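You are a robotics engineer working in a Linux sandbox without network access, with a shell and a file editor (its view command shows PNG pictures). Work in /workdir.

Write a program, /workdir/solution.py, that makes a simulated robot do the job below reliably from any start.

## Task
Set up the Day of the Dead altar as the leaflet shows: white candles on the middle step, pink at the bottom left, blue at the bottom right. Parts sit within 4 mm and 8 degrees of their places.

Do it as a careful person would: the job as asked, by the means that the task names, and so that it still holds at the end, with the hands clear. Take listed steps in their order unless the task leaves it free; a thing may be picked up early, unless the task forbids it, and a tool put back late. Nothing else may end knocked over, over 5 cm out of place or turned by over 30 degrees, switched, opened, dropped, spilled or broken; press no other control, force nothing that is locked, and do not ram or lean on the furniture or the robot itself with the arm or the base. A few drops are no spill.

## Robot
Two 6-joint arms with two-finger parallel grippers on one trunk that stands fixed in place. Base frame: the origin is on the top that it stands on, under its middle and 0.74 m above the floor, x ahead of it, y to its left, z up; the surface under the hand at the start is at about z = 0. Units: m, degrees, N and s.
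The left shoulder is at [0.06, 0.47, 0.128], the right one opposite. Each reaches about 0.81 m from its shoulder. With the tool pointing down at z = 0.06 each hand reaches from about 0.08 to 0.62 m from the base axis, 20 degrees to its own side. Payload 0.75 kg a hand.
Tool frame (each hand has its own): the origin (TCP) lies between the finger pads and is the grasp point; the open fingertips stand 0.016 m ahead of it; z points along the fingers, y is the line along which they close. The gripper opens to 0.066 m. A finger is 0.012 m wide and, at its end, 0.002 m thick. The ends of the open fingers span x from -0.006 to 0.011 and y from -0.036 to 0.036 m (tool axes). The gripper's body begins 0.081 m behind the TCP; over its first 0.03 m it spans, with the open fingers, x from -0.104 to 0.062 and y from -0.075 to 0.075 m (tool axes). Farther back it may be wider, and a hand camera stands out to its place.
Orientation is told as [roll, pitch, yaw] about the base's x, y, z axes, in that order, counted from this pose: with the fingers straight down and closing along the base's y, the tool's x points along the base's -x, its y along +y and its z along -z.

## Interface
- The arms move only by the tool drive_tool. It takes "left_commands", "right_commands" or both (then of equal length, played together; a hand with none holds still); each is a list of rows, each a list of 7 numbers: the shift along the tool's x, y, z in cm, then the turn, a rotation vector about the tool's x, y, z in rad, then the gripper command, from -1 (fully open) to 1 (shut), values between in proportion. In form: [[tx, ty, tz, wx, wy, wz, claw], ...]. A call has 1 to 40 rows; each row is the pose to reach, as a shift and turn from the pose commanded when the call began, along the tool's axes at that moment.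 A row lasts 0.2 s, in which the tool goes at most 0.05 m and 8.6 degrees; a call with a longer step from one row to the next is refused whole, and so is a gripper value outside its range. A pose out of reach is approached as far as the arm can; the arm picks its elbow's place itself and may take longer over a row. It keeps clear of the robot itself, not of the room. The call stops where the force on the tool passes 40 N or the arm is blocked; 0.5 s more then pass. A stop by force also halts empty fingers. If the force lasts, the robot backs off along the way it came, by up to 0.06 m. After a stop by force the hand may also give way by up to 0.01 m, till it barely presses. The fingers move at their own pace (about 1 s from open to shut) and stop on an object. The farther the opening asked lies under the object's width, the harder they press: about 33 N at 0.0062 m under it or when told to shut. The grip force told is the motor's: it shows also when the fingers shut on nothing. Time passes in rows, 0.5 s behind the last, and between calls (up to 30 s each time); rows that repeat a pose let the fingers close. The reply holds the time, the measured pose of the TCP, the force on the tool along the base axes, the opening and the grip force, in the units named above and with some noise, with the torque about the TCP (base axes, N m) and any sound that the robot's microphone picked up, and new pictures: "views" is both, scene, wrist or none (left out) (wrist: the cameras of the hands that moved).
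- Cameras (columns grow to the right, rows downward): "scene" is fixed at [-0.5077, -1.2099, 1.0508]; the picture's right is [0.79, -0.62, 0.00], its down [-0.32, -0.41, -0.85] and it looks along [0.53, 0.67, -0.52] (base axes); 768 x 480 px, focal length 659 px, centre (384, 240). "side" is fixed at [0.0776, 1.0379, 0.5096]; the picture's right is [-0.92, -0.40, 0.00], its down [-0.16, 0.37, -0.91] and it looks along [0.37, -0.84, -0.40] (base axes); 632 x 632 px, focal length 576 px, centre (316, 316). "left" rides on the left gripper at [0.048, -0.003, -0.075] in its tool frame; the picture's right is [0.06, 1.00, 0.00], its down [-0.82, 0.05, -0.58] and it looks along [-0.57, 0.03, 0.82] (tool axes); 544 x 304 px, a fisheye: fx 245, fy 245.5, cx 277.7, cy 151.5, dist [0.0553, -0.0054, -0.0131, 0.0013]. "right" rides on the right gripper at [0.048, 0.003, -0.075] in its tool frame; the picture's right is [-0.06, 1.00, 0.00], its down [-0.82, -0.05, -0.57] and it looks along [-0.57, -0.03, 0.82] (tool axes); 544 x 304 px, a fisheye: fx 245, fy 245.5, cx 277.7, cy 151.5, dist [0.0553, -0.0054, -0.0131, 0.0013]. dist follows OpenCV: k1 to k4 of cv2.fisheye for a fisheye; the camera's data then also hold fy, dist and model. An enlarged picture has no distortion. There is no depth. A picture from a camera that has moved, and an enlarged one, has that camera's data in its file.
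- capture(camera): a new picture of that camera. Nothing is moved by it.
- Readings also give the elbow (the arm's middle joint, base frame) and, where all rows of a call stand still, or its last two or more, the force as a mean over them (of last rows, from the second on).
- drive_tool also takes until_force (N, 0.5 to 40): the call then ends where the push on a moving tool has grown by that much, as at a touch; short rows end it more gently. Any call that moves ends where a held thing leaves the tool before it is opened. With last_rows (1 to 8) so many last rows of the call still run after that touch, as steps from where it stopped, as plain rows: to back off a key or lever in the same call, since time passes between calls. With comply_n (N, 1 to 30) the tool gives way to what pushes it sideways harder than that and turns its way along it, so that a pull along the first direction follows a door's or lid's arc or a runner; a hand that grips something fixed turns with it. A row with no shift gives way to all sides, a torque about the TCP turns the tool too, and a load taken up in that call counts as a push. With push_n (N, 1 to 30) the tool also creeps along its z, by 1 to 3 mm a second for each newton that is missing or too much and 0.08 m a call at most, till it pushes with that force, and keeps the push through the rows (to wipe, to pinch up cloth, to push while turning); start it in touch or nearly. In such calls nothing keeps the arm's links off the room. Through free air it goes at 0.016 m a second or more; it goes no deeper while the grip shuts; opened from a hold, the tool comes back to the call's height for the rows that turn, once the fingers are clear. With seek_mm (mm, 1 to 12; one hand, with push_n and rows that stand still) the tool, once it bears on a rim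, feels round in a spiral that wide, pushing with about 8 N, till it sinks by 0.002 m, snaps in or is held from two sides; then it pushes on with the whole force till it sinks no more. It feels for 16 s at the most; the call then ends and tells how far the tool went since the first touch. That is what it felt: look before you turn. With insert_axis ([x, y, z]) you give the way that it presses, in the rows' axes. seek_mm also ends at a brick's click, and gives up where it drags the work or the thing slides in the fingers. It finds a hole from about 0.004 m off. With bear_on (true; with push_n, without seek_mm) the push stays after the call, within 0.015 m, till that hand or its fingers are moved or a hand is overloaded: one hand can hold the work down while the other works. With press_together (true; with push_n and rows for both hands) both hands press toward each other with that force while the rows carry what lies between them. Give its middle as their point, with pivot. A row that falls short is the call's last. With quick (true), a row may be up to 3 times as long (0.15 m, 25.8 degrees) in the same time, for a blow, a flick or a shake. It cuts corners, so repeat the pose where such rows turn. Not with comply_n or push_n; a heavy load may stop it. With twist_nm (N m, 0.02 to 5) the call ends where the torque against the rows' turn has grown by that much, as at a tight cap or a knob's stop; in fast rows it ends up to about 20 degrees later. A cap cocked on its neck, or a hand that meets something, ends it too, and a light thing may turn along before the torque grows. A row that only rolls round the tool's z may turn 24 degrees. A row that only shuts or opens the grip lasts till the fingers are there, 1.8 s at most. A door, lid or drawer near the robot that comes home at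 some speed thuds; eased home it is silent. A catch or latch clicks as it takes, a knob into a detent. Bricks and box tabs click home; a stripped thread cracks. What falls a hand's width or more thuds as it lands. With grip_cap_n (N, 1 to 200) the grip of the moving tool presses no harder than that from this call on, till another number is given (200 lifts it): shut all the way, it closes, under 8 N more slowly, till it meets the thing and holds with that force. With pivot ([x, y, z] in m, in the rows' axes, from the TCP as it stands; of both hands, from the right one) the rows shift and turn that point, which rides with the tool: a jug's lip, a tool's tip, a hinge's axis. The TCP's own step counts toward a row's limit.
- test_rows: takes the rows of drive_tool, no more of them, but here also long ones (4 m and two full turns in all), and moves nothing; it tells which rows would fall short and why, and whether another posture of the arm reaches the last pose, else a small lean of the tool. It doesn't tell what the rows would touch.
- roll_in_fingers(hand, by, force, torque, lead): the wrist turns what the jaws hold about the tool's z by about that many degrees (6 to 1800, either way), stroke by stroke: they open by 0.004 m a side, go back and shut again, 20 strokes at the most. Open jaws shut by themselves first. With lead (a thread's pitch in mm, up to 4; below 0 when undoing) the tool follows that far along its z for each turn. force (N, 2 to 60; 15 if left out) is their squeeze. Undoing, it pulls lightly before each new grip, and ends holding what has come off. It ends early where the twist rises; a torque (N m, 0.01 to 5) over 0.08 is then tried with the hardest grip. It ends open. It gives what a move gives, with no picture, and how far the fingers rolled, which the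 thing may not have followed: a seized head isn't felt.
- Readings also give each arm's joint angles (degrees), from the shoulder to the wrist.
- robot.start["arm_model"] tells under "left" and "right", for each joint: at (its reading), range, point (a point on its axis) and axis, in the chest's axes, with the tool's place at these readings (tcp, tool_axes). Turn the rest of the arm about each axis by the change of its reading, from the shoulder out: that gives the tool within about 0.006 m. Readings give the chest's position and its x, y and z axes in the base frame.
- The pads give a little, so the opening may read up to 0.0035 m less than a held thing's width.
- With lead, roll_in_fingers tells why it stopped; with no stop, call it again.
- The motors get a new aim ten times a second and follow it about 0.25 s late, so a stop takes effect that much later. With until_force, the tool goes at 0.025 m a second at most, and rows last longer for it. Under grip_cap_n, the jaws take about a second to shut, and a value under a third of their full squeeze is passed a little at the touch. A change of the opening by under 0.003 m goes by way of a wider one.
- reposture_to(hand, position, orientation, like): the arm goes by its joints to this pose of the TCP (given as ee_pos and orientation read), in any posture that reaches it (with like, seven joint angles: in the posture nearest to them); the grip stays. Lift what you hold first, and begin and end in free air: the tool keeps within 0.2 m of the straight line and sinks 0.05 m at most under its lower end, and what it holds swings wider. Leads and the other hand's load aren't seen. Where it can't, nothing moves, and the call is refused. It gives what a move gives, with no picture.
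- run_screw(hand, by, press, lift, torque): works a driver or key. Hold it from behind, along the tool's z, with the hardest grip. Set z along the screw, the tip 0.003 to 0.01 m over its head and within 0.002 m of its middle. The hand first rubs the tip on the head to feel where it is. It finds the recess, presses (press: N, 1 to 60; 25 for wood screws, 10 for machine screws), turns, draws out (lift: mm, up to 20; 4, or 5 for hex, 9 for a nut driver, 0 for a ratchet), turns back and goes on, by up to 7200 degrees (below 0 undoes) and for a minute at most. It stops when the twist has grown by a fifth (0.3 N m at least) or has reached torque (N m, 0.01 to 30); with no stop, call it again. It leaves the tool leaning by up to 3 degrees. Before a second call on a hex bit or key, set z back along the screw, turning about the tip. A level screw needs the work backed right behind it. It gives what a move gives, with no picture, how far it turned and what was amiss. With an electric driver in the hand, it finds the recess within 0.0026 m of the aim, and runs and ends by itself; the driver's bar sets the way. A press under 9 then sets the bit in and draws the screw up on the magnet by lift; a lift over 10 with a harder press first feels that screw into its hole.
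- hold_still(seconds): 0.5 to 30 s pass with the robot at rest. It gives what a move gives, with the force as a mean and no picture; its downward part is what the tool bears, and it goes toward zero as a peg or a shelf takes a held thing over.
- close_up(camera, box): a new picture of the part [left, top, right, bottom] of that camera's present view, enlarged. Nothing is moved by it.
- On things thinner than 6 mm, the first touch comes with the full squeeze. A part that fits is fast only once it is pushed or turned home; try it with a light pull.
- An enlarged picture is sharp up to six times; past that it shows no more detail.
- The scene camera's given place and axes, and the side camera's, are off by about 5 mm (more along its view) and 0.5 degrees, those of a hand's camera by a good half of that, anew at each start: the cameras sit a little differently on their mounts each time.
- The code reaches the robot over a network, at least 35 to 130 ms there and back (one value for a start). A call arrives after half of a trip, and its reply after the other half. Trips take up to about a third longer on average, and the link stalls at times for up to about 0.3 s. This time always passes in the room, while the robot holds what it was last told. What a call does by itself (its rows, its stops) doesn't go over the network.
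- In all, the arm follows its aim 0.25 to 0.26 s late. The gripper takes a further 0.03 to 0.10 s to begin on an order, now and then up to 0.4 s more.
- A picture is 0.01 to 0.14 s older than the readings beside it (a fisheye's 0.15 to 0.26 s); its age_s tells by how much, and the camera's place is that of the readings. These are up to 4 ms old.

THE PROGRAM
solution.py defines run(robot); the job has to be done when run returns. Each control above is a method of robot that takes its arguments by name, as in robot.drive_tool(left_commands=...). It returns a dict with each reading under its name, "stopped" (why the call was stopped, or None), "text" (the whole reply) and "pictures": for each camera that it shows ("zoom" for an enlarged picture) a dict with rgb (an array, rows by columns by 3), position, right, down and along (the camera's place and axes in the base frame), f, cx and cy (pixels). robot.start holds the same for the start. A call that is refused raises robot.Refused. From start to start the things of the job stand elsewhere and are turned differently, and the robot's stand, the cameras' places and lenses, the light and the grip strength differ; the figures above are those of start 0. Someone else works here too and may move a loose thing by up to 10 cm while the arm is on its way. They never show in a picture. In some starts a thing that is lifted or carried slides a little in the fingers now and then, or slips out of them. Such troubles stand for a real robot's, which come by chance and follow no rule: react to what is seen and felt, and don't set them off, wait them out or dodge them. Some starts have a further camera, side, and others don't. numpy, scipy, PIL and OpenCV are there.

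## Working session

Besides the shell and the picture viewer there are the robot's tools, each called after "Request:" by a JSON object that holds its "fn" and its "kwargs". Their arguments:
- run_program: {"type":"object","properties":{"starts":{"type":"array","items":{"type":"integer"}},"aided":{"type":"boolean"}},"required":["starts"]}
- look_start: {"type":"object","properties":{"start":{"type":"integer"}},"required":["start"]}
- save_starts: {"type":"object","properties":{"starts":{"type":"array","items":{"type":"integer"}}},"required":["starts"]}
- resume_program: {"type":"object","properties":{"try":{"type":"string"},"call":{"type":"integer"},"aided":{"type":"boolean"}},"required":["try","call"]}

Start 0 reads:
time: 0.0
left_ee_pos: [0.3003, 0.4701, 0.3138]
left_orientation: [-0.1, 0.7, 0.0]
left_wrist_force: [0.1, -0.6, -0.9]
left_wrist_torque: [-0.02, -0.02, 0.01]
left_width: 0.066
left_grasp_force: 0.1
left_joint angles: [-0.2, -19.8, 0.0, 93.7, 0.1, 106.8, -0.2]
left_elbow: [0.015, 0.47, 0.4311]
right_ee_pos: [0.3391, -0.3827, 0.3181]
right_orientation: [-0.3, 0.7, 0.1]
right_wrist_force: [-0.9, -0.2, -0.6]
right_wrist_torque: [0.01, -0.01, 0.01]
right_width: 0.066
right_grasp_force: 0.0
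right_joint angles: [17.5, -9.8, 0.0, 83.5, -0.1, 107.1, 17.3]
right_elbow: [0.067, -0.468, 0.4338]
chest position: [0.0, 0.0001, 0.1279]
chest axes: [[1.0, -0.0002, 0.0], [0.0002, 1.0, 0.0], [0.0, 0.0, 1.0]]
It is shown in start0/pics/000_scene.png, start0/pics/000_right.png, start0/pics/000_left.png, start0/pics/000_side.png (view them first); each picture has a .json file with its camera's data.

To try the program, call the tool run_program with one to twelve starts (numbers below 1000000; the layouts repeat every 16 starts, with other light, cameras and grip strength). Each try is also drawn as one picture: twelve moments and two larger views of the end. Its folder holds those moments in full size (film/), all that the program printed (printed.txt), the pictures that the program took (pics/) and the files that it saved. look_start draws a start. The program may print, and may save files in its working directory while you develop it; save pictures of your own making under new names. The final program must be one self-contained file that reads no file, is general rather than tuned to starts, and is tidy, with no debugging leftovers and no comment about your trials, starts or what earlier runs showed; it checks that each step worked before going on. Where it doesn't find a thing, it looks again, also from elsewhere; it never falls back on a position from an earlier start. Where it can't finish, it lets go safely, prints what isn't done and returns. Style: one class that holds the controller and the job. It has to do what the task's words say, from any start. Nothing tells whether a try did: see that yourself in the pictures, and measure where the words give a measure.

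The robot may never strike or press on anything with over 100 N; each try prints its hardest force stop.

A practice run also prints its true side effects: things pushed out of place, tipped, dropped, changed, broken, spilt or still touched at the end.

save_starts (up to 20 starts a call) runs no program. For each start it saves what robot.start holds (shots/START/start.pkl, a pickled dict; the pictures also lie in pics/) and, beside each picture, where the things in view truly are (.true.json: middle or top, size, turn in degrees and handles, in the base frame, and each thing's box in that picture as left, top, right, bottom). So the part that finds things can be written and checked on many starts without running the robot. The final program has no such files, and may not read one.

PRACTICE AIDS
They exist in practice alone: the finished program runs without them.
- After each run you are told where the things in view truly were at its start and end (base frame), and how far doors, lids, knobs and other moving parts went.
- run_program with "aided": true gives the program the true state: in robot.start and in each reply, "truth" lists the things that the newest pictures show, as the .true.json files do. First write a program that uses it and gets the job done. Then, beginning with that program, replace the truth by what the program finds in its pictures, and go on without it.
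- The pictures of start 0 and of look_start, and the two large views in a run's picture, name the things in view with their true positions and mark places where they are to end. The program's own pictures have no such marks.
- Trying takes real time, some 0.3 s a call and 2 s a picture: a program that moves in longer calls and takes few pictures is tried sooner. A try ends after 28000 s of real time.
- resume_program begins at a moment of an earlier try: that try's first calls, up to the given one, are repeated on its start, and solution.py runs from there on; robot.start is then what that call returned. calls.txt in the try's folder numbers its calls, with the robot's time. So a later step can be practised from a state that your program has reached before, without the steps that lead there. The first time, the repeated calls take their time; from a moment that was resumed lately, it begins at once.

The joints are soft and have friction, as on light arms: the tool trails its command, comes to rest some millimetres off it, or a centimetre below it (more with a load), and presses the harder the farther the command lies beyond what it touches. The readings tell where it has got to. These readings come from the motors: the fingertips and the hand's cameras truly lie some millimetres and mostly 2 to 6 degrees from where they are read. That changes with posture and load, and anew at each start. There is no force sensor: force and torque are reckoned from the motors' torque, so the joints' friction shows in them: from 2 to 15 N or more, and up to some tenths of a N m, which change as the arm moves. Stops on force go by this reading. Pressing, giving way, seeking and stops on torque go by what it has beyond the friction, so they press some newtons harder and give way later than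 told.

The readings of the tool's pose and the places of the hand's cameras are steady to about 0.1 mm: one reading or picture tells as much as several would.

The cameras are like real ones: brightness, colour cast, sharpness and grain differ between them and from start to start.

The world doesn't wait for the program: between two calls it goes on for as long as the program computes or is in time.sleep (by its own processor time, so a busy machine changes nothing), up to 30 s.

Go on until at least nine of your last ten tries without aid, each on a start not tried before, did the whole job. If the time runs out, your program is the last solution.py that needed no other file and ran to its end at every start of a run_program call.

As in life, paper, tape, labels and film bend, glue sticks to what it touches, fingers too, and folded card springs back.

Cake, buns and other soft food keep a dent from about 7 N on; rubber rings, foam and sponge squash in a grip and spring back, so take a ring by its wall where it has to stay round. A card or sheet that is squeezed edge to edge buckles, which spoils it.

```bash
cd /workdir; ls -laR . | head -50; cat start0/pics/*.json; nproc; free -g; python3 -V
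```

```text
.:
total 16
drwxr-xr-x  4 agent agent 4096 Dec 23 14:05 .
drwxr-xr-x 22 root  root  4096 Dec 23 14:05 ..
drwxr-xr-x  2 agent agent 4096 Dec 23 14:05 pics
drwxr-xr-x  3 agent agent 4096 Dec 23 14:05 start0

./pics:
total 8
drwxr-xr-x 2 agent agent 4096 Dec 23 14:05 .
drwxr-xr-x 4 agent agent 4096 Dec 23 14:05 ..

./start0:
total 12
drwxr-xr-x 3 agent agent 4096 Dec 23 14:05 .
drwxr-xr-x 4 agent agent 4096 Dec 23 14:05 ..
drwxr-xr-x 2 agent agent 4096 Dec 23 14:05 pics

./start0/pics:
total 1708
drwxr-xr-x 2 agent agent   4096 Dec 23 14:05 .
drwxr-xr-x 3 agent agent   4096 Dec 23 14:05 ..
-rw-r--r-- 1 agent agent    276 Jan  1  1970 000_left.json
-rw-r--r-- 1 agent agent 260412 Jan  1  1970 000_left.png
-rw-r--r-- 1 agent agent    278 Jan  1  1970 000_right.json
-rw-r--r-- 1 agent agent 249202 Jan  1  1970 000_right.png
-rw-r--r-- 1 agent agent    199 Jan  1  1970 000_scene.json
-rw-r--r-- 1 agent agent 552956 Jan  1  1970 000_scene.png
-rw-r--r-- 1 agent agent    199 Jan  1  1970 000_side.json
-rw-r--r-- 1 agent agent 657477 Jan  1  1970 000_side.png
{"position": [0.2538, 0.4673, 0.3902], "right": [-0.0583, 0.9983, -0.0006], "down": [0.8248, 0.0485, 0.5634], "along": [0.5624, 0.0323, -0.8262], "f": 245.0, "cx": 277.7, "cy": 151.5, "fy": 245.5, "dist": [0.0553, -0.0054, -0.0131, 0.0013], "model": "fisheye", "age_s": 0.242}{"position": [0.2922, -0.3804, 0.3946], "right": [0.0589, 0.9983, -0.0062], "down": [0.8248, -0.0451, 0.5635], "along": [0.5622, -0.0383, -0.8261], "f": 245.0, "cx": 277.7, "cy": 151.5, "fy": 245.5, "dist": [0.0553, -0.0054, -0.0131, 0.0013], "model": "fisheye", "age_s": 0.216}{"position": [-0.5077, -1.2099, 1.0508], "right": [0.7871, -0.6168, 0.0], "down": [-0.3219, -0.4108, -0.853], "along": [0.5262, 0.6714, -0.5219], "f": 659.4, "cx": 384.0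, "cy": 240.0, "age_s": 0.019}{"position": [0.0776, 1.0379, 0.5096], "right": [-0.9167, -0.3997, 0.0], "down": [-0.1615, 0.3704, -0.9147], "along": [0.3656, -0.8385, -0.4041], "f": 575.9, "cx": 316.0, "cy": 316.0, "age_s": 0.022}2
               total        used        free      shared  buff/cache   available
Mem:               3           0           3           0           0           3
Swap:              0           0           0
Python 3.13.15
```

View /workdir/start0/pics/000_scene.png

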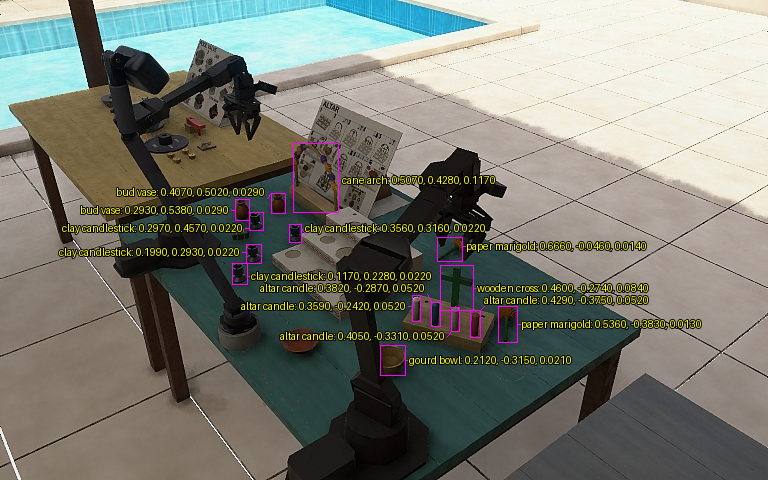

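View /workdir/start0/pics/000_right.png

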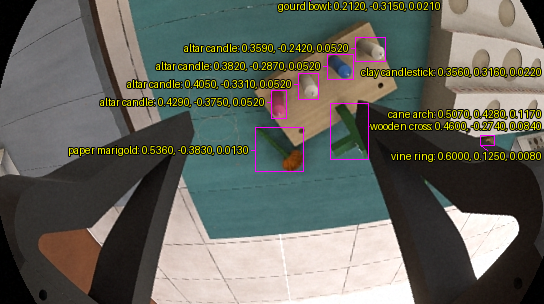

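View /workdir/start0/pics/000_left.png

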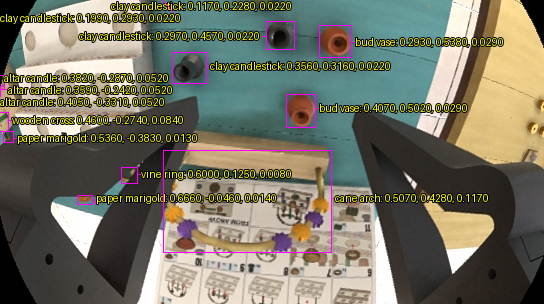

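View /workdir/start0/pics/000_side.png

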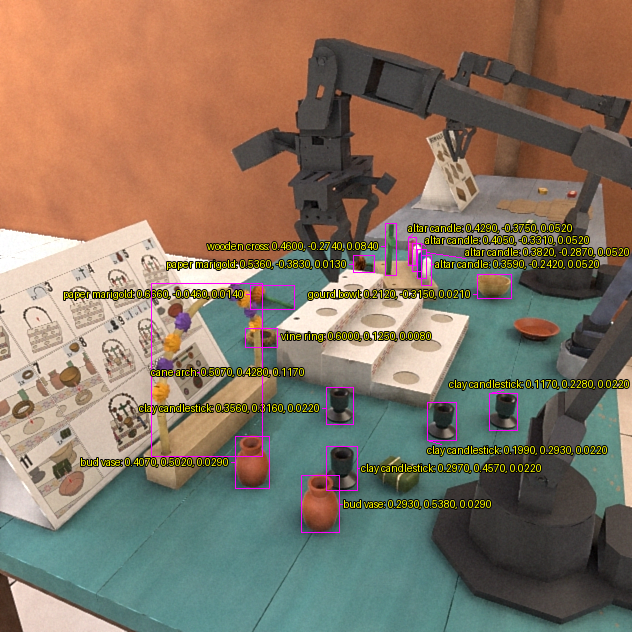

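Request:
{"fn": "save_starts", "kwargs": {"starts": [0,1,2,3,4,5,6,7,8,9,10,11,12,13,14,15]}}

```text
shots/0: start.pkl, pics/000_scene.true.json, pics/000_right.true.json, pics/000_left.true.json, pics/000_side.true.json
shots/1: start.pkl, pics/000_scene.true.json, pics/000_right.true.json, pics/000_left.true.json, pics/000_side.true.json
shots/2: start.pkl, pics/000_scene.true.json, pics/000_right.true.json, pics/000_left.true.json, pics/000_side.true.json
shots/3: start.pkl, pics/000_scene.true.json, pics/000_right.true.json, pics/000_left.true.json, pics/000_side.true.json
shots/4: start.pkl, pics/000_scene.true.json, pics/000_right.true.json, pics/000_left.true.json, pics/000_side.true.json
shots/5: start.pkl, pics/000_scene.true.json, pics/000_right.true.json, pics/000_left.true.json, pics/000_side.true.json
shots/6: start.pkl, pics/000_scene.true.json, pics/000_right.true.json, pics/000_left.true.json, pics/000_side.true.json
shots/7: start.pkl, pics/000_scene.true.json, pics/000_right.true.json, pics/000_left.true.json, pics/000_side.true.json
shots/8: start.pkl, pics/000_scene.true.json, pics/000_right.true.json, pics/000_left.true.json, pics/000_side.true.json
shots/9: start.pkl, pics/000_scene.true.json, pics/000_right.true.json, pics/000_left.true.json, pics/000_side.true.json
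shots/10: start.pkl, pics/000_scene.true.json, pics/000_right.true.json, pics/000_left.true.json, pics/000_side.true.json
shots/11: start.pkl, pics/000_scene.true.json, pics/000_right.true.json, pics/000_left.true.json, pics/000_side.true.json
shots/12: start.pkl, pics/000_scene.true.json, pics/000_right.true.json, pics/000_left.true.json, pics/000_side.true.json
shots/13: start.pkl, pics/000_scene.true.json, pics/000_right.true.json, pics/000_left.true.json, pics/000_side.true.json
shots/14: start.pkl, pics/000_scene.true.json, pics/000_right.true.json, pics/000_left.true.json, pics/000_side.true.json
shots/15: start.pkl, pics/000_scene.true.json, pics/000_right.true.json, pics/000_left.true.json, pics/000_side.true.json
```

```bash
cd /workdir; ls -R shots/0; cat shots/0/pics/000_scene.true.json; echo; cat shots/0/pics/000_side.true.json; python3 -c "
import pickle
d=pickle.load(open('shots/0/start.pkl','rb'))
for k,v in d.items():
    if k=='pictures':
        for c,p in v.items(): print(c,{a:(b if a!='rgb' else b.shape) for a,b in p.items()})
    else: print(k,repr(v))
"; pip list 2>/dev/null
```

```text
shots/0:
pics
start.pkl

shots/0/pics:
000_left.json
000_left.png
000_left.true.json
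000_right.json
000_right.png
000_right.true.json
000_scene.json
000_scene.png
000_scene.true.json
000_side.json
000_side.png
000_side.true.json
{"time_s": 0.0, "things": [{"name": "wooden cross", "centre": [0.46, -0.274, 0.084], "size": [0.08, 0.012, 0.155], "yaw": -62.0, "tilt": 0, "foot_top_z": [0.006, 0.161], "box": [440, 265, 473, 310]}, {"name": "clay candlestick", "centre": [0.356, 0.316, 0.022], "size": [0.042, 0.042, 0.044], "yaw": 100.0, "tilt": 0, "foot_top_z": [0.0, 0.044], "box": [289, 224, 301, 242]}, {"name": "altar candle", "centre": [0.359, -0.242, 0.052], "size": [0.018, 0.018, 0.092], "yaw": -62.0, "tilt": 0, "foot_top_z": [0.006, 0.098], "box": [412, 295, 420, 321]}, {"name": "clay candlestick", "centre": [0.117, 0.228, 0.022], "size": [0.042, 0.042, 0.044], "yaw": 128.0, "tilt": 0, "foot_top_z": [0.0, 0.044], "box": [232, 263, 247, 284]}, {"name": "altar candle", "centre": [0.405, -0.331, 0.052], "size": [0.018, 0.018, 0.092], "yaw": -62.0, "tilt": 0, "foot_top_z": [0.006, 0.098], "box": [451, 307, 459, 331]}, {"name": "clay candlestick", "centre": [0.297, 0.457, 0.022], "size": [0.042, 0.042, 0.044], "yaw": -173.0, "tilt": 0, "foot_top_z": [0.0, 0.044], "box": [249, 212, 263, 230]}, {"name": "altar candle", "centre": [0.429, -0.375, 0.052], "size": [0.018, 0.018, 0.092], "yaw": -62.0, "tilt": 0, "foot_top_z": [0.006, 0.098], "box": [470, 310, 480, 337]}, {"name": "clay candlestick", "centre": [0.199, 0.293, 0.022], "size": [0.042, 0.042, 0.044], "yaw": 178.0, "tilt": 0, "foot_top_z": [0.0, 0.044], "box": [246, 244, 261, 263]}, {"name": "altar candle", "centre": [0.382, -0.287, 0.052], "size": [0.018, 0.018, 0.092], "yaw": -62.0, "tilt": 0, "foot_top_z": [0.006, 0.098], "box": [431, 302, 440, 326]}, {"name": "bud vase", "centre": [0.293, 0.538, 0.029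], "size": [0.045, 0.045, 0.058], "yaw": 17.0, "tilt": 0, "foot_top_z": [0.0, 0.058], "box": [235, 199, 249, 220]}, {"name": "paper marigold", "centre": [0.536, -0.383, 0.013], "size": [0.04, 0.04, 0.108], "yaw": 163.0, "tilt": 80, "foot_top_z": [-0.02, 0.047], "box": [498, 306, 517, 342]}, {"name": "bud vase", "centre": [0.407, 0.502, 0.029], "size": [0.045, 0.045, 0.058], "yaw": -172.0, "tilt": 0, "foot_top_z": [0.0, 0.058], "box": [271, 193, 285, 213]}, {"name": "paper marigold", "centre": [0.666, -0.046, 0.014], "size": [0.04, 0.04, 0.108], "yaw": 90.0, "tilt": 80, "foot_top_z": [-0.016, 0.043], "box": [437, 237, 462, 261]}, {"name": "cane arch", "centre": [0.507, 0.428, 0.117], "size": [0.256, 0.016, 0.221], "yaw": -91.0, "tilt": 0, "foot_top_z": [0.006, 0.227], "box": [293, 143, 338, 212]}, {"name": "vine ring", "centre": [0.6, 0.125, 0.008], "size": [0.064, 0.064, 0.015], "yaw": 144.0, "tilt": 0, "foot_top_z": [0.0, 0.015]}, {"name": "gourd bowl", "centre": [0.212, -0.315, 0.021], "size": [0.078, 0.078, 0.042], "yaw": 22.0, "tilt": 0, "foot_top_z": [0.0, 0.042], "box": [380, 345, 405, 375]}]}
{"time_s": 0.0, "things": [{"name": "wooden cross", "centre": [0.46, -0.274, 0.084], "size": [0.08, 0.012, 0.155], "yaw": -62.0, "tilt": 0, "foot_top_z": [0.006, 0.161], "box": [385, 223, 396, 275]}, {"name": "clay candlestick", "centre": [0.356, 0.316, 0.022], "size": [0.042, 0.042, 0.044], "yaw": 100.0, "tilt": 0, "foot_top_z": [0.0, 0.044], "box": [326, 387, 353, 424]}, {"name": "altar candle", "centre": [0.359, -0.242, 0.052], "size": [0.018, 0.018, 0.092], "yaw": -62.0, "tilt": 0, "foot_top_z": [0.006, 0.098], "box": [421, 255, 431, 285]}, {"name": "clay candlestick", "centre": [0.117, 0.228, 0.022], "size": [0.042, 0.042, 0.044], "yaw": 128.0, "tilt": 0, "foot_top_z": [0.0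, 0.044], "box": [489, 393, 517, 430]}, {"name": "altar candle", "centre": [0.405, -0.331, 0.052], "size": [0.018, 0.018, 0.092], "yaw": -62.0, "tilt": 0, "foot_top_z": [0.006, 0.098], "box": [412, 243, 421, 271]}, {"name": "clay candlestick", "centre": [0.297, 0.457, 0.022], "size": [0.042, 0.042, 0.044], "yaw": -173.0, "tilt": 0, "foot_top_z": [0.0, 0.044], "box": [326, 446, 357, 490]}, {"name": "altar candle", "centre": [0.429, -0.375, 0.052], "size": [0.018, 0.018, 0.092], "yaw": -62.0, "tilt": 0, "foot_top_z": [0.006, 0.098], "box": [408, 237, 416, 265]}, {"name": "clay candlestick", "centre": [0.199, 0.293, 0.022], "size": [0.042, 0.042, 0.044], "yaw": 178.0, "tilt": 0, "foot_top_z": [0.0, 0.044], "box": [427, 402, 456, 440]}, {"name": "altar candle", "centre": [0.382, -0.287, 0.052], "size": [0.018, 0.018, 0.092], "yaw": -62.0, "tilt": 0, "foot_top_z": [0.006, 0.098], "box": [417, 249, 426, 278]}, {"name": "bud vase", "centre": [0.293, 0.538, 0.029], "size": [0.045, 0.045, 0.058], "yaw": 17.0, "tilt": 0, "foot_top_z": [0.0, 0.058], "box": [301, 475, 339, 532]}, {"name": "paper marigold", "centre": [0.536, -0.383, 0.013], "size": [0.04, 0.04, 0.108], "yaw": 163.0, "tilt": 80, "foot_top_z": [-0.02, 0.047], "box": [353, 255, 374, 272]}, {"name": "bud vase", "centre": [0.407, 0.502, 0.029], "size": [0.045, 0.045, 0.058], "yaw": -172.0, "tilt": 0, "foot_top_z": [0.0, 0.058], "box": [235, 436, 269, 488]}, {"name": "paper marigold", "centre": [0.666, -0.046, 0.014], "size": [0.04, 0.04, 0.108], "yaw": 90.0, "tilt": 80, "foot_top_z": [-0.016, 0.043], "box": [250, 285, 294, 309]}, {"name": "cane arch", "centre": [0.507, 0.428, 0.117], "size": [0.256, 0.016, 0.221], "yaw": -91.0, "tilt": 0, "foot_top_z": [0.006, 0.227], "box": [151, 283, 262, 456]}, {"name": "vine ring", "centre":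 [0.6, 0.125, 0.008], "size": [0.064, 0.064, 0.015], "yaw": 144.0, "tilt": 0, "foot_top_z": [0.0, 0.015], "box": [245, 328, 277, 347]}, {"name": "gourd bowl", "centre": [0.212, -0.315, 0.021], "size": [0.078, 0.078, 0.042], "yaw": 22.0, "tilt": 0, "foot_top_z": [0.0, 0.042], "box": [477, 274, 511, 298]}]}stopped None
text 'time: 0.0\nleft_ee_pos: [0.3003, 0.4701, 0.3138]\nleft_orientation: [-0.1, 0.7, 0.0]\nleft_wrist_force: [0.1, -0.6, -0.9]\nleft_wrist_torque: [-0.02, -0.02, 0.01]\nleft_width: 0.066\nleft_grasp_force: 0.1\nleft_joint angles: [-0.2, -19.8, 0.0, 93.7, 0.1, 106.8, -0.2]\nleft_elbow: [0.015, 0.47, 0.4311]\nright_ee_pos: [0.3391, -0.3827, 0.3181]\nright_orientation: [-0.3, 0.7, 0.1]\nright_wrist_force: [-0.9, -0.2, -0.6]\nright_wrist_torque: [0.01, -0.01, 0.01]\nright_width: 0.066\nright_grasp_force: 0.0\nright_joint angles: [17.5, -9.8, 0.0, 83.5, -0.1, 107.1, 17.3]\nright_elbow: [0.067, -0.468, 0.4338]\nchest position: [0.0, 0.0001, 0.1279]\nchest axes: [[1.0, -0.0002, 0.0], [0.0002, 1.0, 0.0], [0.0, 0.0, 1.0]]'
time 0.0
left_ee_pos [0.3003, 0.4701, 0.3138]
left_orientation [-0.1, 0.7, 0.0]
left_wrist_force [0.1, -0.6, -0.9]
left_wrist_torque [-0.02, -0.02, 0.01]
left_width 0.066
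left_grasp_force 0.1
left_joint angles [-0.2, -19.8, 0.0, 93.7, 0.1, 106.8, -0.2]
left_elbow [0.015, 0.47, 0.4311]
right_ee_pos [0.3391, -0.3827, 0.3181]
right_orientation [-0.3, 0.7, 0.1]
right_wrist_force [-0.9, -0.2, -0.6]
right_wrist_torque [0.01, -0.01, 0.01]
right_width 0.066
right_grasp_force 0.0
right_joint angles [17.5, -9.8, 0.0, 83.5, -0.1, 107.1, 17.3]
right_elbow [0.067, -0.468, 0.4338]
chest position [0.0, 0.0001, 0.1279]
chest axes [[1.0, -0.0002, 0.0], [0.0002, 1.0, 0.0], [0.0, 0.0, 1.0]]
scene {'position': array([-0.5077, -1.2099,  1.0508]), 'right': array([ 0.7871, -0.6168,  0.    ]), 'down': array([-0.3219, -0.4108, -0.853 ]), 'along': array([ 0.5262,  0.6714, -0.5219]), 'f': 659.4, 'cx': 384.0, 'cy': 240.0, 'age_s': 0.019, 'rgb': (480, 768, 3)}
right {'position': array([ 0.2922, -0.3804,  0.3946]), 'right': array([ 0.0589,  0.9983, -0.0062]), 'down': array([ 0.8248, -0.0451,  0.5635]), 'along': array([ 0.5622, -0.0383, -0.8261]), 'f': 245.0, 'cx': 277.7, 'cy': 151.5, 'fy': 245.5, 'dist': array([ 0.0553, -0.0054, -0.0131,  0.0013]), 'model': 'fisheye', 'age_s': 0.216, 'rgb': (304, 544, 3)}
left {'position': array([0.2538, 0.4673, 0.3902]), 'right': array([-5.830e-02,  9.983e-01, -6.000e-04]), 'down': array([0.8248, 0.0485, 0.5634]), 'along': array([ 0.5624,  0.0323, -0.8262]), 'f': 245.0, 'cx': 277.7, 'cy': 151.5, 'fy': 245.5, 'dist': array([ 0.0553, -0.0054, -0.0131,  0.0013]), 'model': 'fisheye', 'age_s': 0.242, 'rgb': (304, 544, 3)}
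side {'position': array([0.0776, 1.0379, 0.5096]), 'right': array([-0.9167, -0.3997,  0.    ]), 'down': array([-0.1615,  0.3704, -0.9147]), 'along': array([ 0.3656, -0.8385, -0.4041]), 'f': 575.9, 'cx': 316.0, 'cy': 316.0, 'age_s': 0.022, 'rgb': (632, 632, 3)}
arm_model {'left': {'at': [-0.15, -19.76, 0.0, 93.7, 0.1, 106.81, -0.18], 'range': [[-175.0, 175.0], [-104.0, 70.0], [0.0, 0.0], [2.0, 178.0], [-175.0, 175.0], [-105.0, 126.0], [-175.0, 175.0]], 'point': [[0.06, 0.47, -0.048], [0.06, 0.47, 0.0], [0.06, 0.47, 0.0], [0.0146, 0.4699, 0.3025], [0.2068, 0.4704, 0.3578], [0.3029, 0.4706, 0.3855], [0.3015, 0.4705, 0.2808]], 'axis': [[0.0, 0.0, -1.0], [-0.0026, 1.0, 0.0], [0.0, 0.0, 0.0], [-0.0026, 1.0, 0.0], [-0.961, -0.0025, -0.2766], [-0.0021, 1.0, -0.0017], [0.013, 0.0018, 0.9999]], 'slides': [False, False, False, False, False, False, False], 'tcp': [0.3004, 0.4703, 0.1858], 'tool_axes': [[-0.9999, 0.0002, 0.0122], [0.0002, 1.0, -0.0018], [-0.0122, -0.0018, -0.9999]]}, 'right': {'at': [17.46, -9.84, 0.0, 83.54, -0.09, 107.13, 17.27], 'range': [[-175.0, 175.0], [-104.0, 70.0], [0.0, 0.0], [2.0, 178.0], [-175.0, 175.0], [-105.0, 126.0], [-175.0, 175.0]], 'point': [[0.06, -0.47, -0.048], [0.06, -0.47, 0.0], [0.06, -0.47, 0.0], [0.067, -0.4678, 0.3058], [0.2502, -0.4102, 0.362], [0.3417, -0.3814, 0.39], [0.3403, -0.382, 0.2853]], 'axis': [[0.0, 0.0, 1.0], [-0.3, 0.9539, 0.0], [0.0, 0.0, 0.0], [-0.3, 0.9539, 0.0], [0.9156, 0.288, 0.2808], [-0.2996, 0.9541, -0.0016], [-0.0132, -0.0058, -0.9999]], 'slides': [False, False, False, False, False, False, False], 'tcp': [0.3392, -0.3826, 0.1903], 'tool_axes': [[-0.9999, -0.0019, 0.0124], [-0.002, 1.0, -0.0058], [-0.0124, -0.0058, -0.9999]]}}
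```

```bash
cd /workdir; python3 -c "
import numpy,scipy,cv2,PIL
print(numpy.__version__,scipy.__version__,cv2.__version__,PIL.__version__)
import pkgutil
print(sorted(m.name for m in pkgutil.iter_modules() if 'site-packages' in str(m.module_finder)))
"; which gcc g++ cc clang; lscpu | head -40; df -h /workdir /tmp
mkdir -p dev; cat > dev/mont.py <<'E'
import pickle,numpy as np,cv2,sys
def mont(ims,cols,path,size=None):
    if size is None: size=(max(i.shape[1] for i in ims),max(i.shape[0] for i in ims))
    rows=(len(ims)+cols-1)//cols
    M=np.zeros((rows*size[1],cols*size[0],3),np.uint8)
    for k,i in enumerate(ims):
        s=min(size[0]/i.shape[1],size[1]/i.shape[0])
        if s!=1: i=cv2.resize(i,(int(i.shape[1]*s),int(i.shape[0]*s)),interpolation=cv2.INTER_AREA if s<1 else cv2.INTER_CUBIC)
        r,c=divmod(k,cols); M[r*size[1]:r*size[1]+i.shape[0],c*size[0]:c*size[0]+i.shape[1]]=i
    cv2.imwrite(path,M[...,::-1])
E
cd dev; python3 -c "
from mont import *
S=[pickle.load(open(f'../shots/{i}/start.pkl','rb')) for i in range(16)]
for i,s in enumerate(S):
    print(i,s['left_ee_pos'],s['right_ee_pos'],[(c,p['position'].round(2).tolist(),p['f'],p['rgb'].shape[:2]) for c,p in s['pictures'].items() if c in('scene','side')],s['pictures']['left']['f'],s['pictures']['left']['rgb'].shape)
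mont([s['pictures']['scene']['rgb'] for s in S[:6]],2,'/tmp/a.png')
"
```

```text
2.3.5 1.16.1 4.12.0 12.3.0
['OpenGL', 'PIL', 'absl', 'etils', 'fsspec', 'glfw', 'importlib_resources', 'mujoco', 'numpy', 'scipy', 'typing_extensions', 'zipp']
Filesystem      Size  Used Avail Use% Mounted on
/dev/vda        252G  1.4G   80G   2% /
/dev/vda        252G  1.4G   80G   2% /
0 [0.3003, 0.4701, 0.3138] [0.3391, -0.3827, 0.3181] [('scene', [-0.51, -1.21, 1.05], 659.4, (480, 768)), ('side', [0.08, 1.04, 0.51], 575.9, (632, 632))] 245.0 (304, 544, 3)
1 [0.3005, 0.4697, 0.3229] [0.3124, -0.3714, 0.3277] [('scene', [-0.32, -0.43, 0.82], 595.4, (480, 768)), ('side', [-0.07, 0.94, 0.49], 648.4, (632, 632))] 245.0 (304, 544, 3)
2 [0.3963, 0.4697, 0.246] [0.4171, -0.3996, 0.2523] [('scene', [-0.26, 1.14, 1.44], 659.4, (480, 768)), ('side', [0.29, 1.02, 0.51], 706.8, (632, 632))] 245.0 (304, 544, 3)
3 [0.3962, 0.4709, 0.2479] [0.3374, -0.3165, 0.2527] [('scene', [-0.62, 1.09, 1.35], 659.4, (480, 768)), ('side', [0.87, -1.02, 0.76], 758.0, (632, 632))] 245.0 (304, 544, 3)
4 [0.3008, 0.4699, 0.3247] [0.2773, -0.3131, 0.3458] [('scene', [0.01, 0.62, 1.07], 453.8, (480, 768)), ('side', [0.14, 1.13, 0.38], 633.2, (632, 632))] 245.0 (304, 544, 3)
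5 [0.3466, 0.0625, 0.2495] [0.2806, -0.2154, 0.3269] [('scene', [0.94, 0.2, 1.0], 610.3, (480, 768)), ('side', [0.17, 1.07, 0.52], 620.5, (632, 632))] 245.0 (304, 544, 3)
6 [0.286, 0.0346, 0.2499] [0.3841, -0.3277, 0.2514] [('scene', [0.83, 0.87, 0.75], 478.2, (480, 768)), ('side', [-0.22, 1.75, 0.7], 868.2, (632, 632))] 245.0 (304, 544, 3)
7 [0.3006, 0.4699, 0.3248] [0.3063, -0.4639, 0.3637] [('scene', [-0.14, -0.7, 0.7], 572.3, (480, 768)), ('side', [0.24, 1.0, 0.36], 605.8, (632, 632))] 245.0 (304, 544, 3)
8 [0.3964, 0.4692, 0.2464] [0.327, -0.3546, 0.2521] [('scene', [-0.18, 0.67, 0.93], 470.1, (480, 768)), ('side', [0.09, 1.09, 0.45], 672.5, (632, 632))] 245.0 (304, 544, 3)
9 [0.3964, 0.4696, 0.2463] [0.3732, -0.3505, 0.2523] [('scene', [-0.03, -0.34, 1.02], 469.2, (480, 768)), ('side', [0.23, 1.03, 0.55], 671.7, (632, 632))] 245.0 (304, 544, 3)
10 [0.3007, 0.4698, 0.3249] [0.283, -0.3086, 0.3382] [('scene', [-0.28, -0.93, 1.02], 659.4, (480, 768)), ('side', [0.11, 0.94, 0.46], 665.6, (632, 632))] 245.0 (304, 544, 3)
11 [0.3958, 0.4704, 0.2463] [0.2893, -0.3381, 0.252] [('scene', [-0.4, 0.86, 0.95], 659.4, (480, 768)), ('side', [0.04, 0.96, 0.45], 611.1, (632, 632))] 245.0 (304, 544, 3)
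12 [0.3972, 0.4693, 0.2974] [0.3511, -0.3707, 0.3028] [('scene', [0.8, 0.51, 0.94], 445.9, (480, 768)), ('side', [-0.65, -1.29, 0.92], 868.2, (632, 632))] 245.0 (304, 544, 3)
13 [0.3595, 0.6767, 0.2673] [0.3088, -0.171, 0.2514] [('scene', [0.83, 0.86, 0.7], 462.6, (480, 768)), ('side', [-0.24, -0.42, 0.54], 622.0, (632, 632))] 245.0 (304, 544, 3)
14 [0.397, 0.4693, 0.2909] [0.3225, -0.4019, 0.2956] [('scene', [-0.15, -0.44, 0.99], 532.3, (480, 768)), ('side', [-0.51, -1.04, 0.48], 868.2, (632, 632))] 245.0 (304, 544, 3)
15 [0.3971, 0.4704, 0.3033] [0.2831, -0.374, 0.3092] [('scene', [-0.55, 0.89, 1.04], 659.4, (480, 768)), ('side', [-0.42, 2.16, 0.95], 868.2, (632, 632))] 245.0 (304, 544, 3)which: no gcc in (/usr/local/sbin:/usr/local/bin:/usr/sbin:/usr/bin:/sbin:/bin)
which: no g++ in (/usr/local/sbin:/usr/local/bin:/usr/sbin:/usr/bin:/sbin:/bin)
which: no cc in (/usr/local/sbin:/usr/local/bin:/usr/sbin:/usr/bin:/sbin:/bin)
which: no clang in (/usr/local/sbin:/usr/local/bin:/usr/sbin:/usr/bin:/sbin:/bin)
bash: lscpu: command not found
```

View /tmp/a.png

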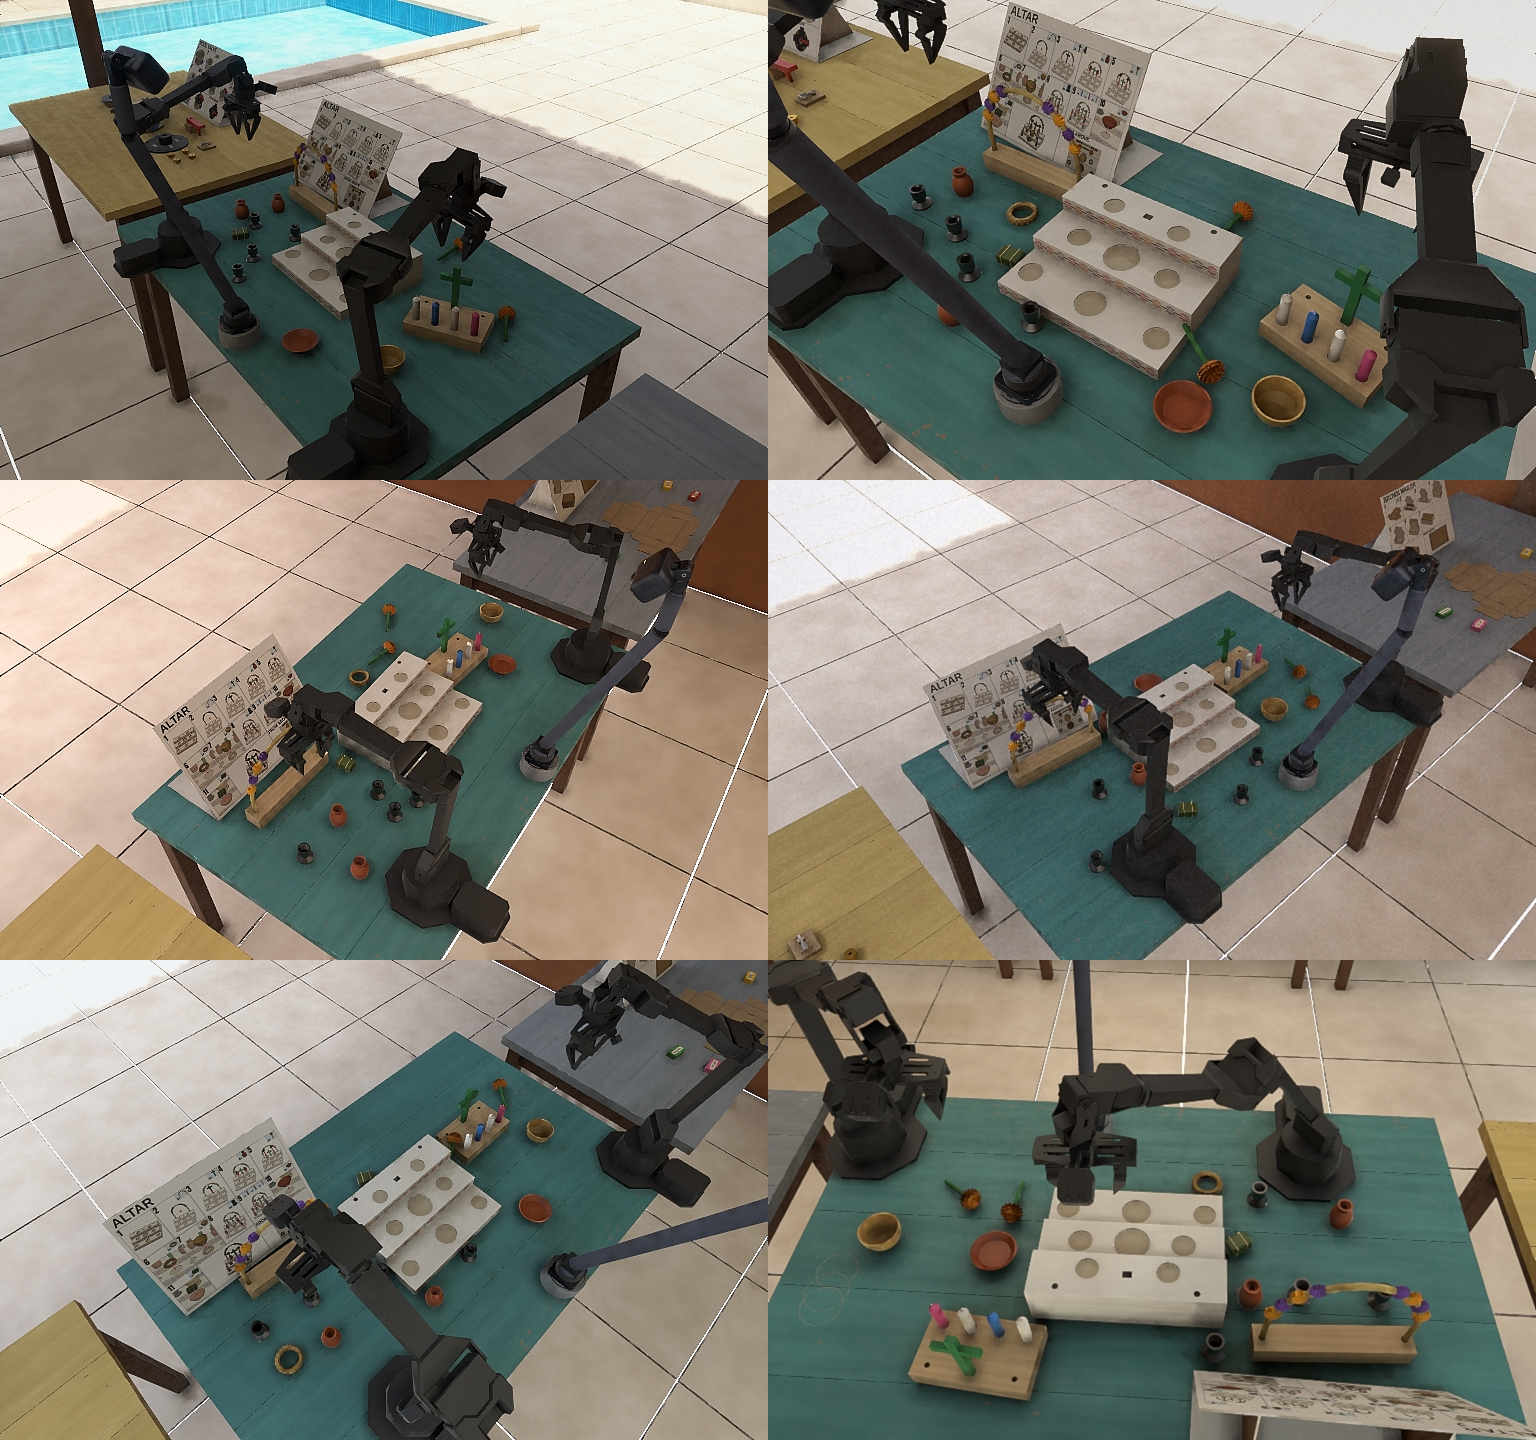

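```bash
cd /workdir; cat > solution.py <<'E'
def run(robot):
    print([a for a in dir(robot) if not a.startswith('_')])
    for box in ([200,0,400,200],[225,0,305,70],[295,20,385,110],[210,55,300,135],[280,80,370,190],[210,100,300,180],[220,160,490,390],[480,250,640,410],[130,150,290,340],[370,310,550,440]):
        r=robot.close_up(camera='scene',box=box)
        p=r['pictures']['zoom']
        print(r['text'],{k:(v if k!='rgb' else v.shape) for k,v in p.items()})
E
```

```text
(no output)
```

Request:
{"fn": "run_program", "kwargs": {"starts": [1], "aided": true}}

```text
start 1: the program ran to its end; ended at 1 s after 10 calls; force stops 0; side effects: none; picture: runs/002_start1/film.png
truly, at the start (base frame, m): wooden cross middle [0.377, -0.361, 0.084], turned -103.0 degrees; clay candlestick middle [0.108, 0.091, 0.022], turned 124.0 degrees; altar candle middle [0.32, -0.272, 0.052], turned -103.0 degrees; clay candlestick middle [0.22, 0.5, 0.022], turned -151.0 degrees; altar candle middle [0.298, -0.369, 0.052], turned -103.0 degrees; clay candlestick middle [0.193, 0.366, 0.022], turned 25.0 degrees; altar candle middle [0.287, -0.418, 0.052], turned -103.0 degrees; clay candlestick middle [0.131, 0.267, 0.022], turned -70.0 degrees; altar candle middle [0.309, -0.32, 0.052], turned -103.0 degrees; bud vase middle [0.041, 0.214, 0.029], turned -98.0 degrees; paper marigold middle [0.51, -0.081, 0.014], turned 84.0 degrees; bud vase middle [0.3, 0.456, 0.029], turned -33.0 degrees; paper marigold middle [0.197, -0.186, 0.027], turned 140.0 degrees; cane arch middle [0.412, 0.345, 0.117], turned -89.0 degrees; vine ring middle [0.309, 0.297, 0.008], turned 109.0 degrees; gourd bowl middle [0.179, -0.329, 0.021], turned 28.0 degrees
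truly, at the end (base frame, m): wooden cross middle [0.377, -0.361, 0.084], turned -103.0 degrees; clay candlestick middle [0.108, 0.091, 0.022], turned 124.0 degrees; altar candle middle [0.32, -0.272, 0.052], turned -103.0 degrees; clay candlestick middle [0.22, 0.5, 0.022], turned -151.0 degrees; altar candle middle [0.298, -0.369, 0.052], turned -103.0 degrees; clay candlestick middle [0.193, 0.366, 0.022], turned 25.0 degrees; altar candle middle [0.287, -0.418, 0.052], turned -103.0 degrees; clay candlestick middle [0.131, 0.267, 0.022], turned -70.0 degrees; altar candle middle [0.309, -0.32, 0.052], turned -103.0 degrees; bud vase middle [0.041, 0.214, 0.029], turned -98.0 degrees; paper marigold middle [0.51, -0.081, 0.014], turned 84.0 degrees; bud vase middle [0.3, 0.456, 0.029], turned -33.0 degrees; paper marigold middle [0.197, -0.186, 0.027], turned 140.0 degrees; cane arch middle [0.412, 0.345, 0.117], turned -89.0 degrees; vine ring middle [0.309, 0.297, 0.008], turned 109.0 degrees; gourd bowl middle [0.179, -0.329, 0.021], turned 28.0 degrees
1645.7, 'age_s': 0.092, 'rgb': (480, 768, 3)}
5.33 times; it has an f, cx and cy of its own {'position': array([-0.3195, -0.4336,  0.8208]), 'right': array([ 0.5432, -0.8396,  0.    ]), 'down': array([-0.5834, -0.3775, -0.7192]), 'along': array([ 0.6038,  0.3907, -0.6948]), 'f': 3175.5, 'cx': 618.7, 'cy': 1173.3, 'age_s': 0.083, 'rgb': (480, 768, 3)}
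6.00 times; it has an f, cx and cy of its own {'position': array([-0.3195, -0.4336,  0.8208]), 'right': array([ 0.5432, -0.8396,  0.    ]), 'down': array([-0.5834, -0.3775, -0.7192]), 'along': array([ 0.6038,  0.3907, -0.6948]), 'f': 3572.4, 'cx': 1158.0, 'cy': 1110.0, 'age_s': 0.073, 'rgb': (480, 768, 3)}
4.36 times; it has an f, cx and cy of its own {'position': array([-0.3195, -0.4336,  0.8208]), 'right': array([ 0.5432, -0.8396,  0.    ]), 'down': array([-0.5834, -0.3775, -0.7192]), 'along': array([ 0.6038,  0.3907, -0.6948]), 'f': 2598.1, 'cx': 641.5, 'cy': 698.2, 'age_s': 0.073, 'rgb': (480, 768, 3)}
6.00 times; it has an f, cx and cy of its own {'position': array([-0.3195, -0.4336,  0.8208]), 'right': array([ 0.5432, -0.8396,  0.    ]), 'down': array([-0.5834, -0.3775, -0.7192]), 'along': array([ 0.6038,  0.3907, -0.6948]), 'f': 3572.4, 'cx': 1158.0, 'cy': 840.0, 'age_s': 0.074, 'rgb': (480, 768, 3)}
2.09 times; it has an f, cx and cy of its own {'position': array([-0.3195, -0.4336,  0.8208]), 'right': array([ 0.5432, -0.8396,  0.    ]), 'down': array([-0.5834, -0.3775, -0.7192]), 'along': array([ 0.6038,  0.3907, -0.6948]), 'f': 1242.6, 'cx': 444.5, 'cy': 167.0, 'age_s': 0.087, 'rgb': (480, 768, 3)}
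3.00 times; it has an f, cx and cy of its own {'position': array([-0.3195, -0.4336,  0.8208]), 'right': array([ 0.5432, -0.8396,  0.    ]), 'down': array([-0.5834, -0.3775, -0.7192]), 'along': array([ 0.6038,  0.3907, -0.6948]), 'f': 1786.2, 'cx': -144.0, 'cy': -30.0, 'age_s': 0.088, 'rgb': (480, 768, 3)}
2.53 times; it has an f, cx and cy of its own {'position': array([-0.3195, -0.4336,  0.8208]), 'right': array([ 0.5432, -0.8396,  0.    ]), 'down': array([-0.5834, -0.3775, -0.7192]), 'along': array([ 0.6038,  0.3907, -0.6948]), 'f': 1504.2, 'cx': 823.6, 'cy': 227.4, 'age_s': 0.078, 'rgb': (480, 768, 3)}
3.69 times; it has an f, cx and cy of its own {'position': array([-0.3195, -0.4336,  0.8208]), 'right': array([ 0.5432, -0.8396,  0.    ]), 'down': array([-0.5834, -0.3775, -0.7192]), 'along': array([ 0.6038,  0.3907, -0.6948]), 'f': 2198.4, 'cx': 103.4, 'cy': -258.5, 'age_s': 0.069, 'rgb': (480, 768, 3)}
```

```bash
cd /workdir; ls -R runs/002_start1; head -c 1200 runs/002_start1/printed.txt; cat runs/002_start1/calls.txt
```

```text
runs/002_start1:
calls.txt
film
film.png
pics
printed.txt
solution.py

runs/002_start1/film:
00_0s.png
01_0s.png
02_0s.png
03_0s.png
04_0s.png
05_0s.png
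06_1s.png
07_1s.png
08_1s.png
09_1s.png
10_1s.png
11_1s.png

runs/002_start1/pics:
000_left.json
000_left.png
000_right.json
000_right.png
000_scene.json
000_scene.png
000_side.json
000_side.png
001_zoom.json
001_zoom.png
002_zoom.json
002_zoom.png
003_zoom.json
003_zoom.png
004_zoom.json
004_zoom.png
005_zoom.json
005_zoom.png
006_zoom.json
006_zoom.png
007_zoom.json
007_zoom.png
008_zoom.json
008_zoom.png
009_zoom.json
009_zoom.png
010_zoom.json
010_zoom.png
['Refused', 'start']
2.40 times; it has an f, cx and cy of its own {'position': array([-0.3195, -0.4336,  0.8208]), 'right': array([ 0.5432, -0.8396,  0.    ]), 'down': array([-0.5834, -0.3775, -0.7192]), 'along': array([ 0.6038,  0.3907, -0.6948]), 'f': 1429.0, 'cx': 585.6, 'cy': 576.0, 'age_s': 0.092, 'rgb': (480, 768, 3)}
6.86 times; it has an f, cx and cy of its own {'position': array([-0.3195, -0.4336,  0.8208]), 'right': array([ 0.5432, -0.8396,  0.    ]), 'down': array([-0.5834, -0.3775, -0.7192]), 'along': array([ 0.6038,  0.3907, -0.6948]), 'f': 4082.8, 'cx': 1200.0, 'cy': 1645.7, 'age_s': 0.092, 'rgb': (480, 768, 3)}
5.33 times; it has an f, cx and cy of its own {'position': array([-0.3195, -0.4336,  0.8208]), 'right': array([ 0.5432, -0.8396,  0.    ]), 'down': array([-0.5834, -0.3775, -0.7192]), 'along': array([ 0.6038,  0.3907, -0.6948]), 'f': 3175.5, 'cx': 618.7, 'cy': 1173.3, 'age_s': 0.083, 'rgb': (480, 768, 3)}
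6.00 times; it has an f, cx and cy of its own {'position': array([-0.3195, -0.4336,  0.8208]), 'right': array([ 0.5432, -0.8396,  0.    ]), 'down': array([-0.5834, -0.3775, -0.7192]), 'along': array([ 0.6038,  0.3907, -0.6948]), 'f': 3572.4, 'cx': 1158.0, 'c1 0.1 s close_up
2 0.2 s close_up
3 0.3 s close_up
4 0.4 s close_up
5 0.5 s close_up
6 0.6 s close_up
7 0.7 s close_up
8 0.8 s close_up
9 0.8 s close_up
10 0.9 s close_up
```

View /workdir/runs/002_start1/film.png

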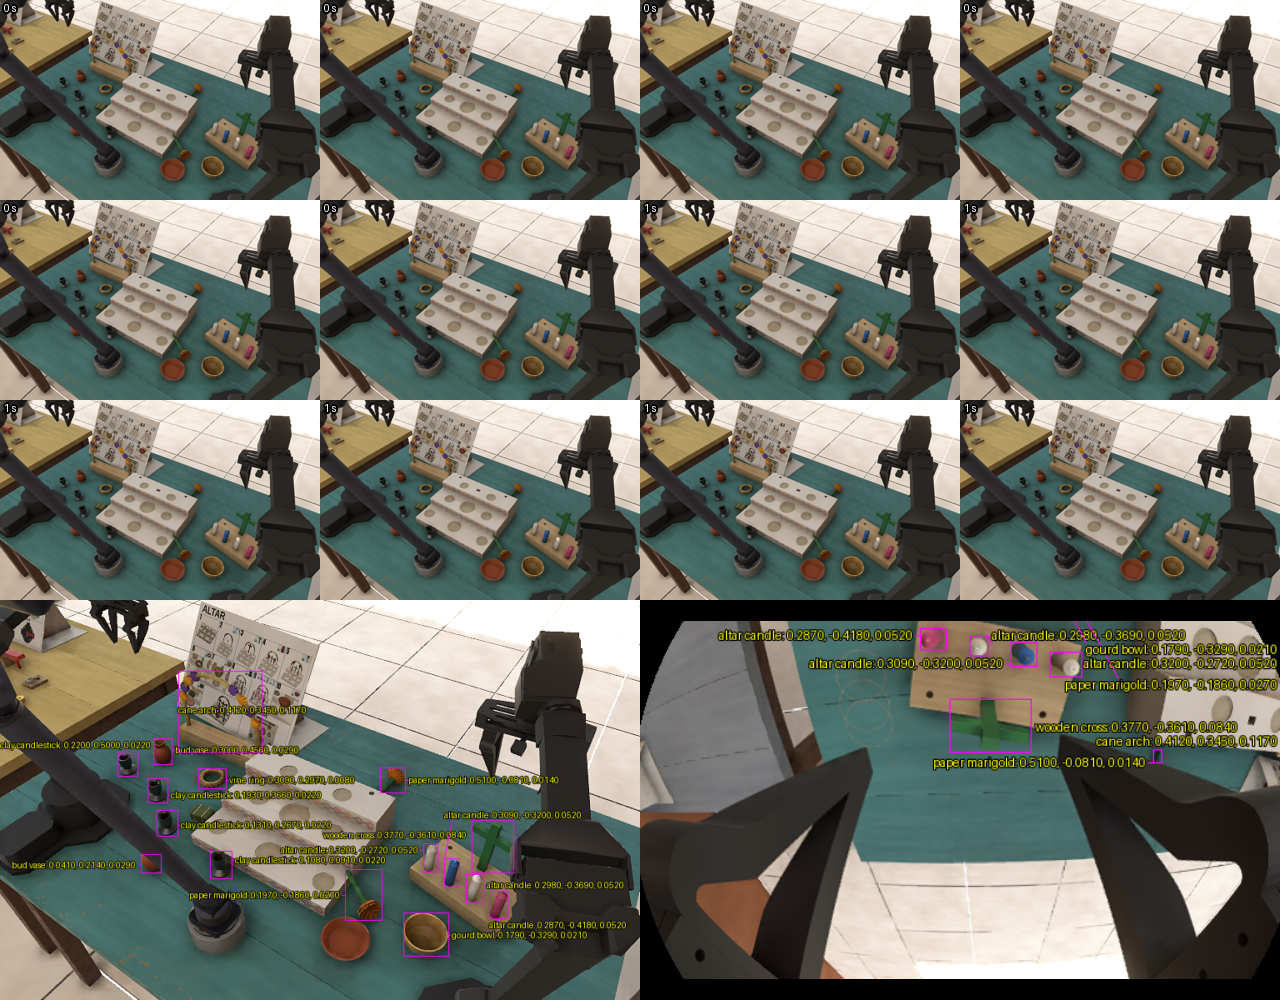

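```bash
cd /workdir/dev; cat > m.py <<'E'
import sys,cv2
from mont import mont
out=sys.argv[1]; cols=int(sys.argv[2])
mont([cv2.imread(p)[...,::-1] for p in sys.argv[3:]],cols,out)
E
python3 m.py /tmp/a.png 2 ../runs/002_start1/pics/00[1-6]_zoom.png;  python3 m.py /tmp/b.png 2 ../runs/002_start1/pics/00[7-9]_zoom.png ../runs/002_start1/pics/010_zoom.png
```

```text
(no output)
```

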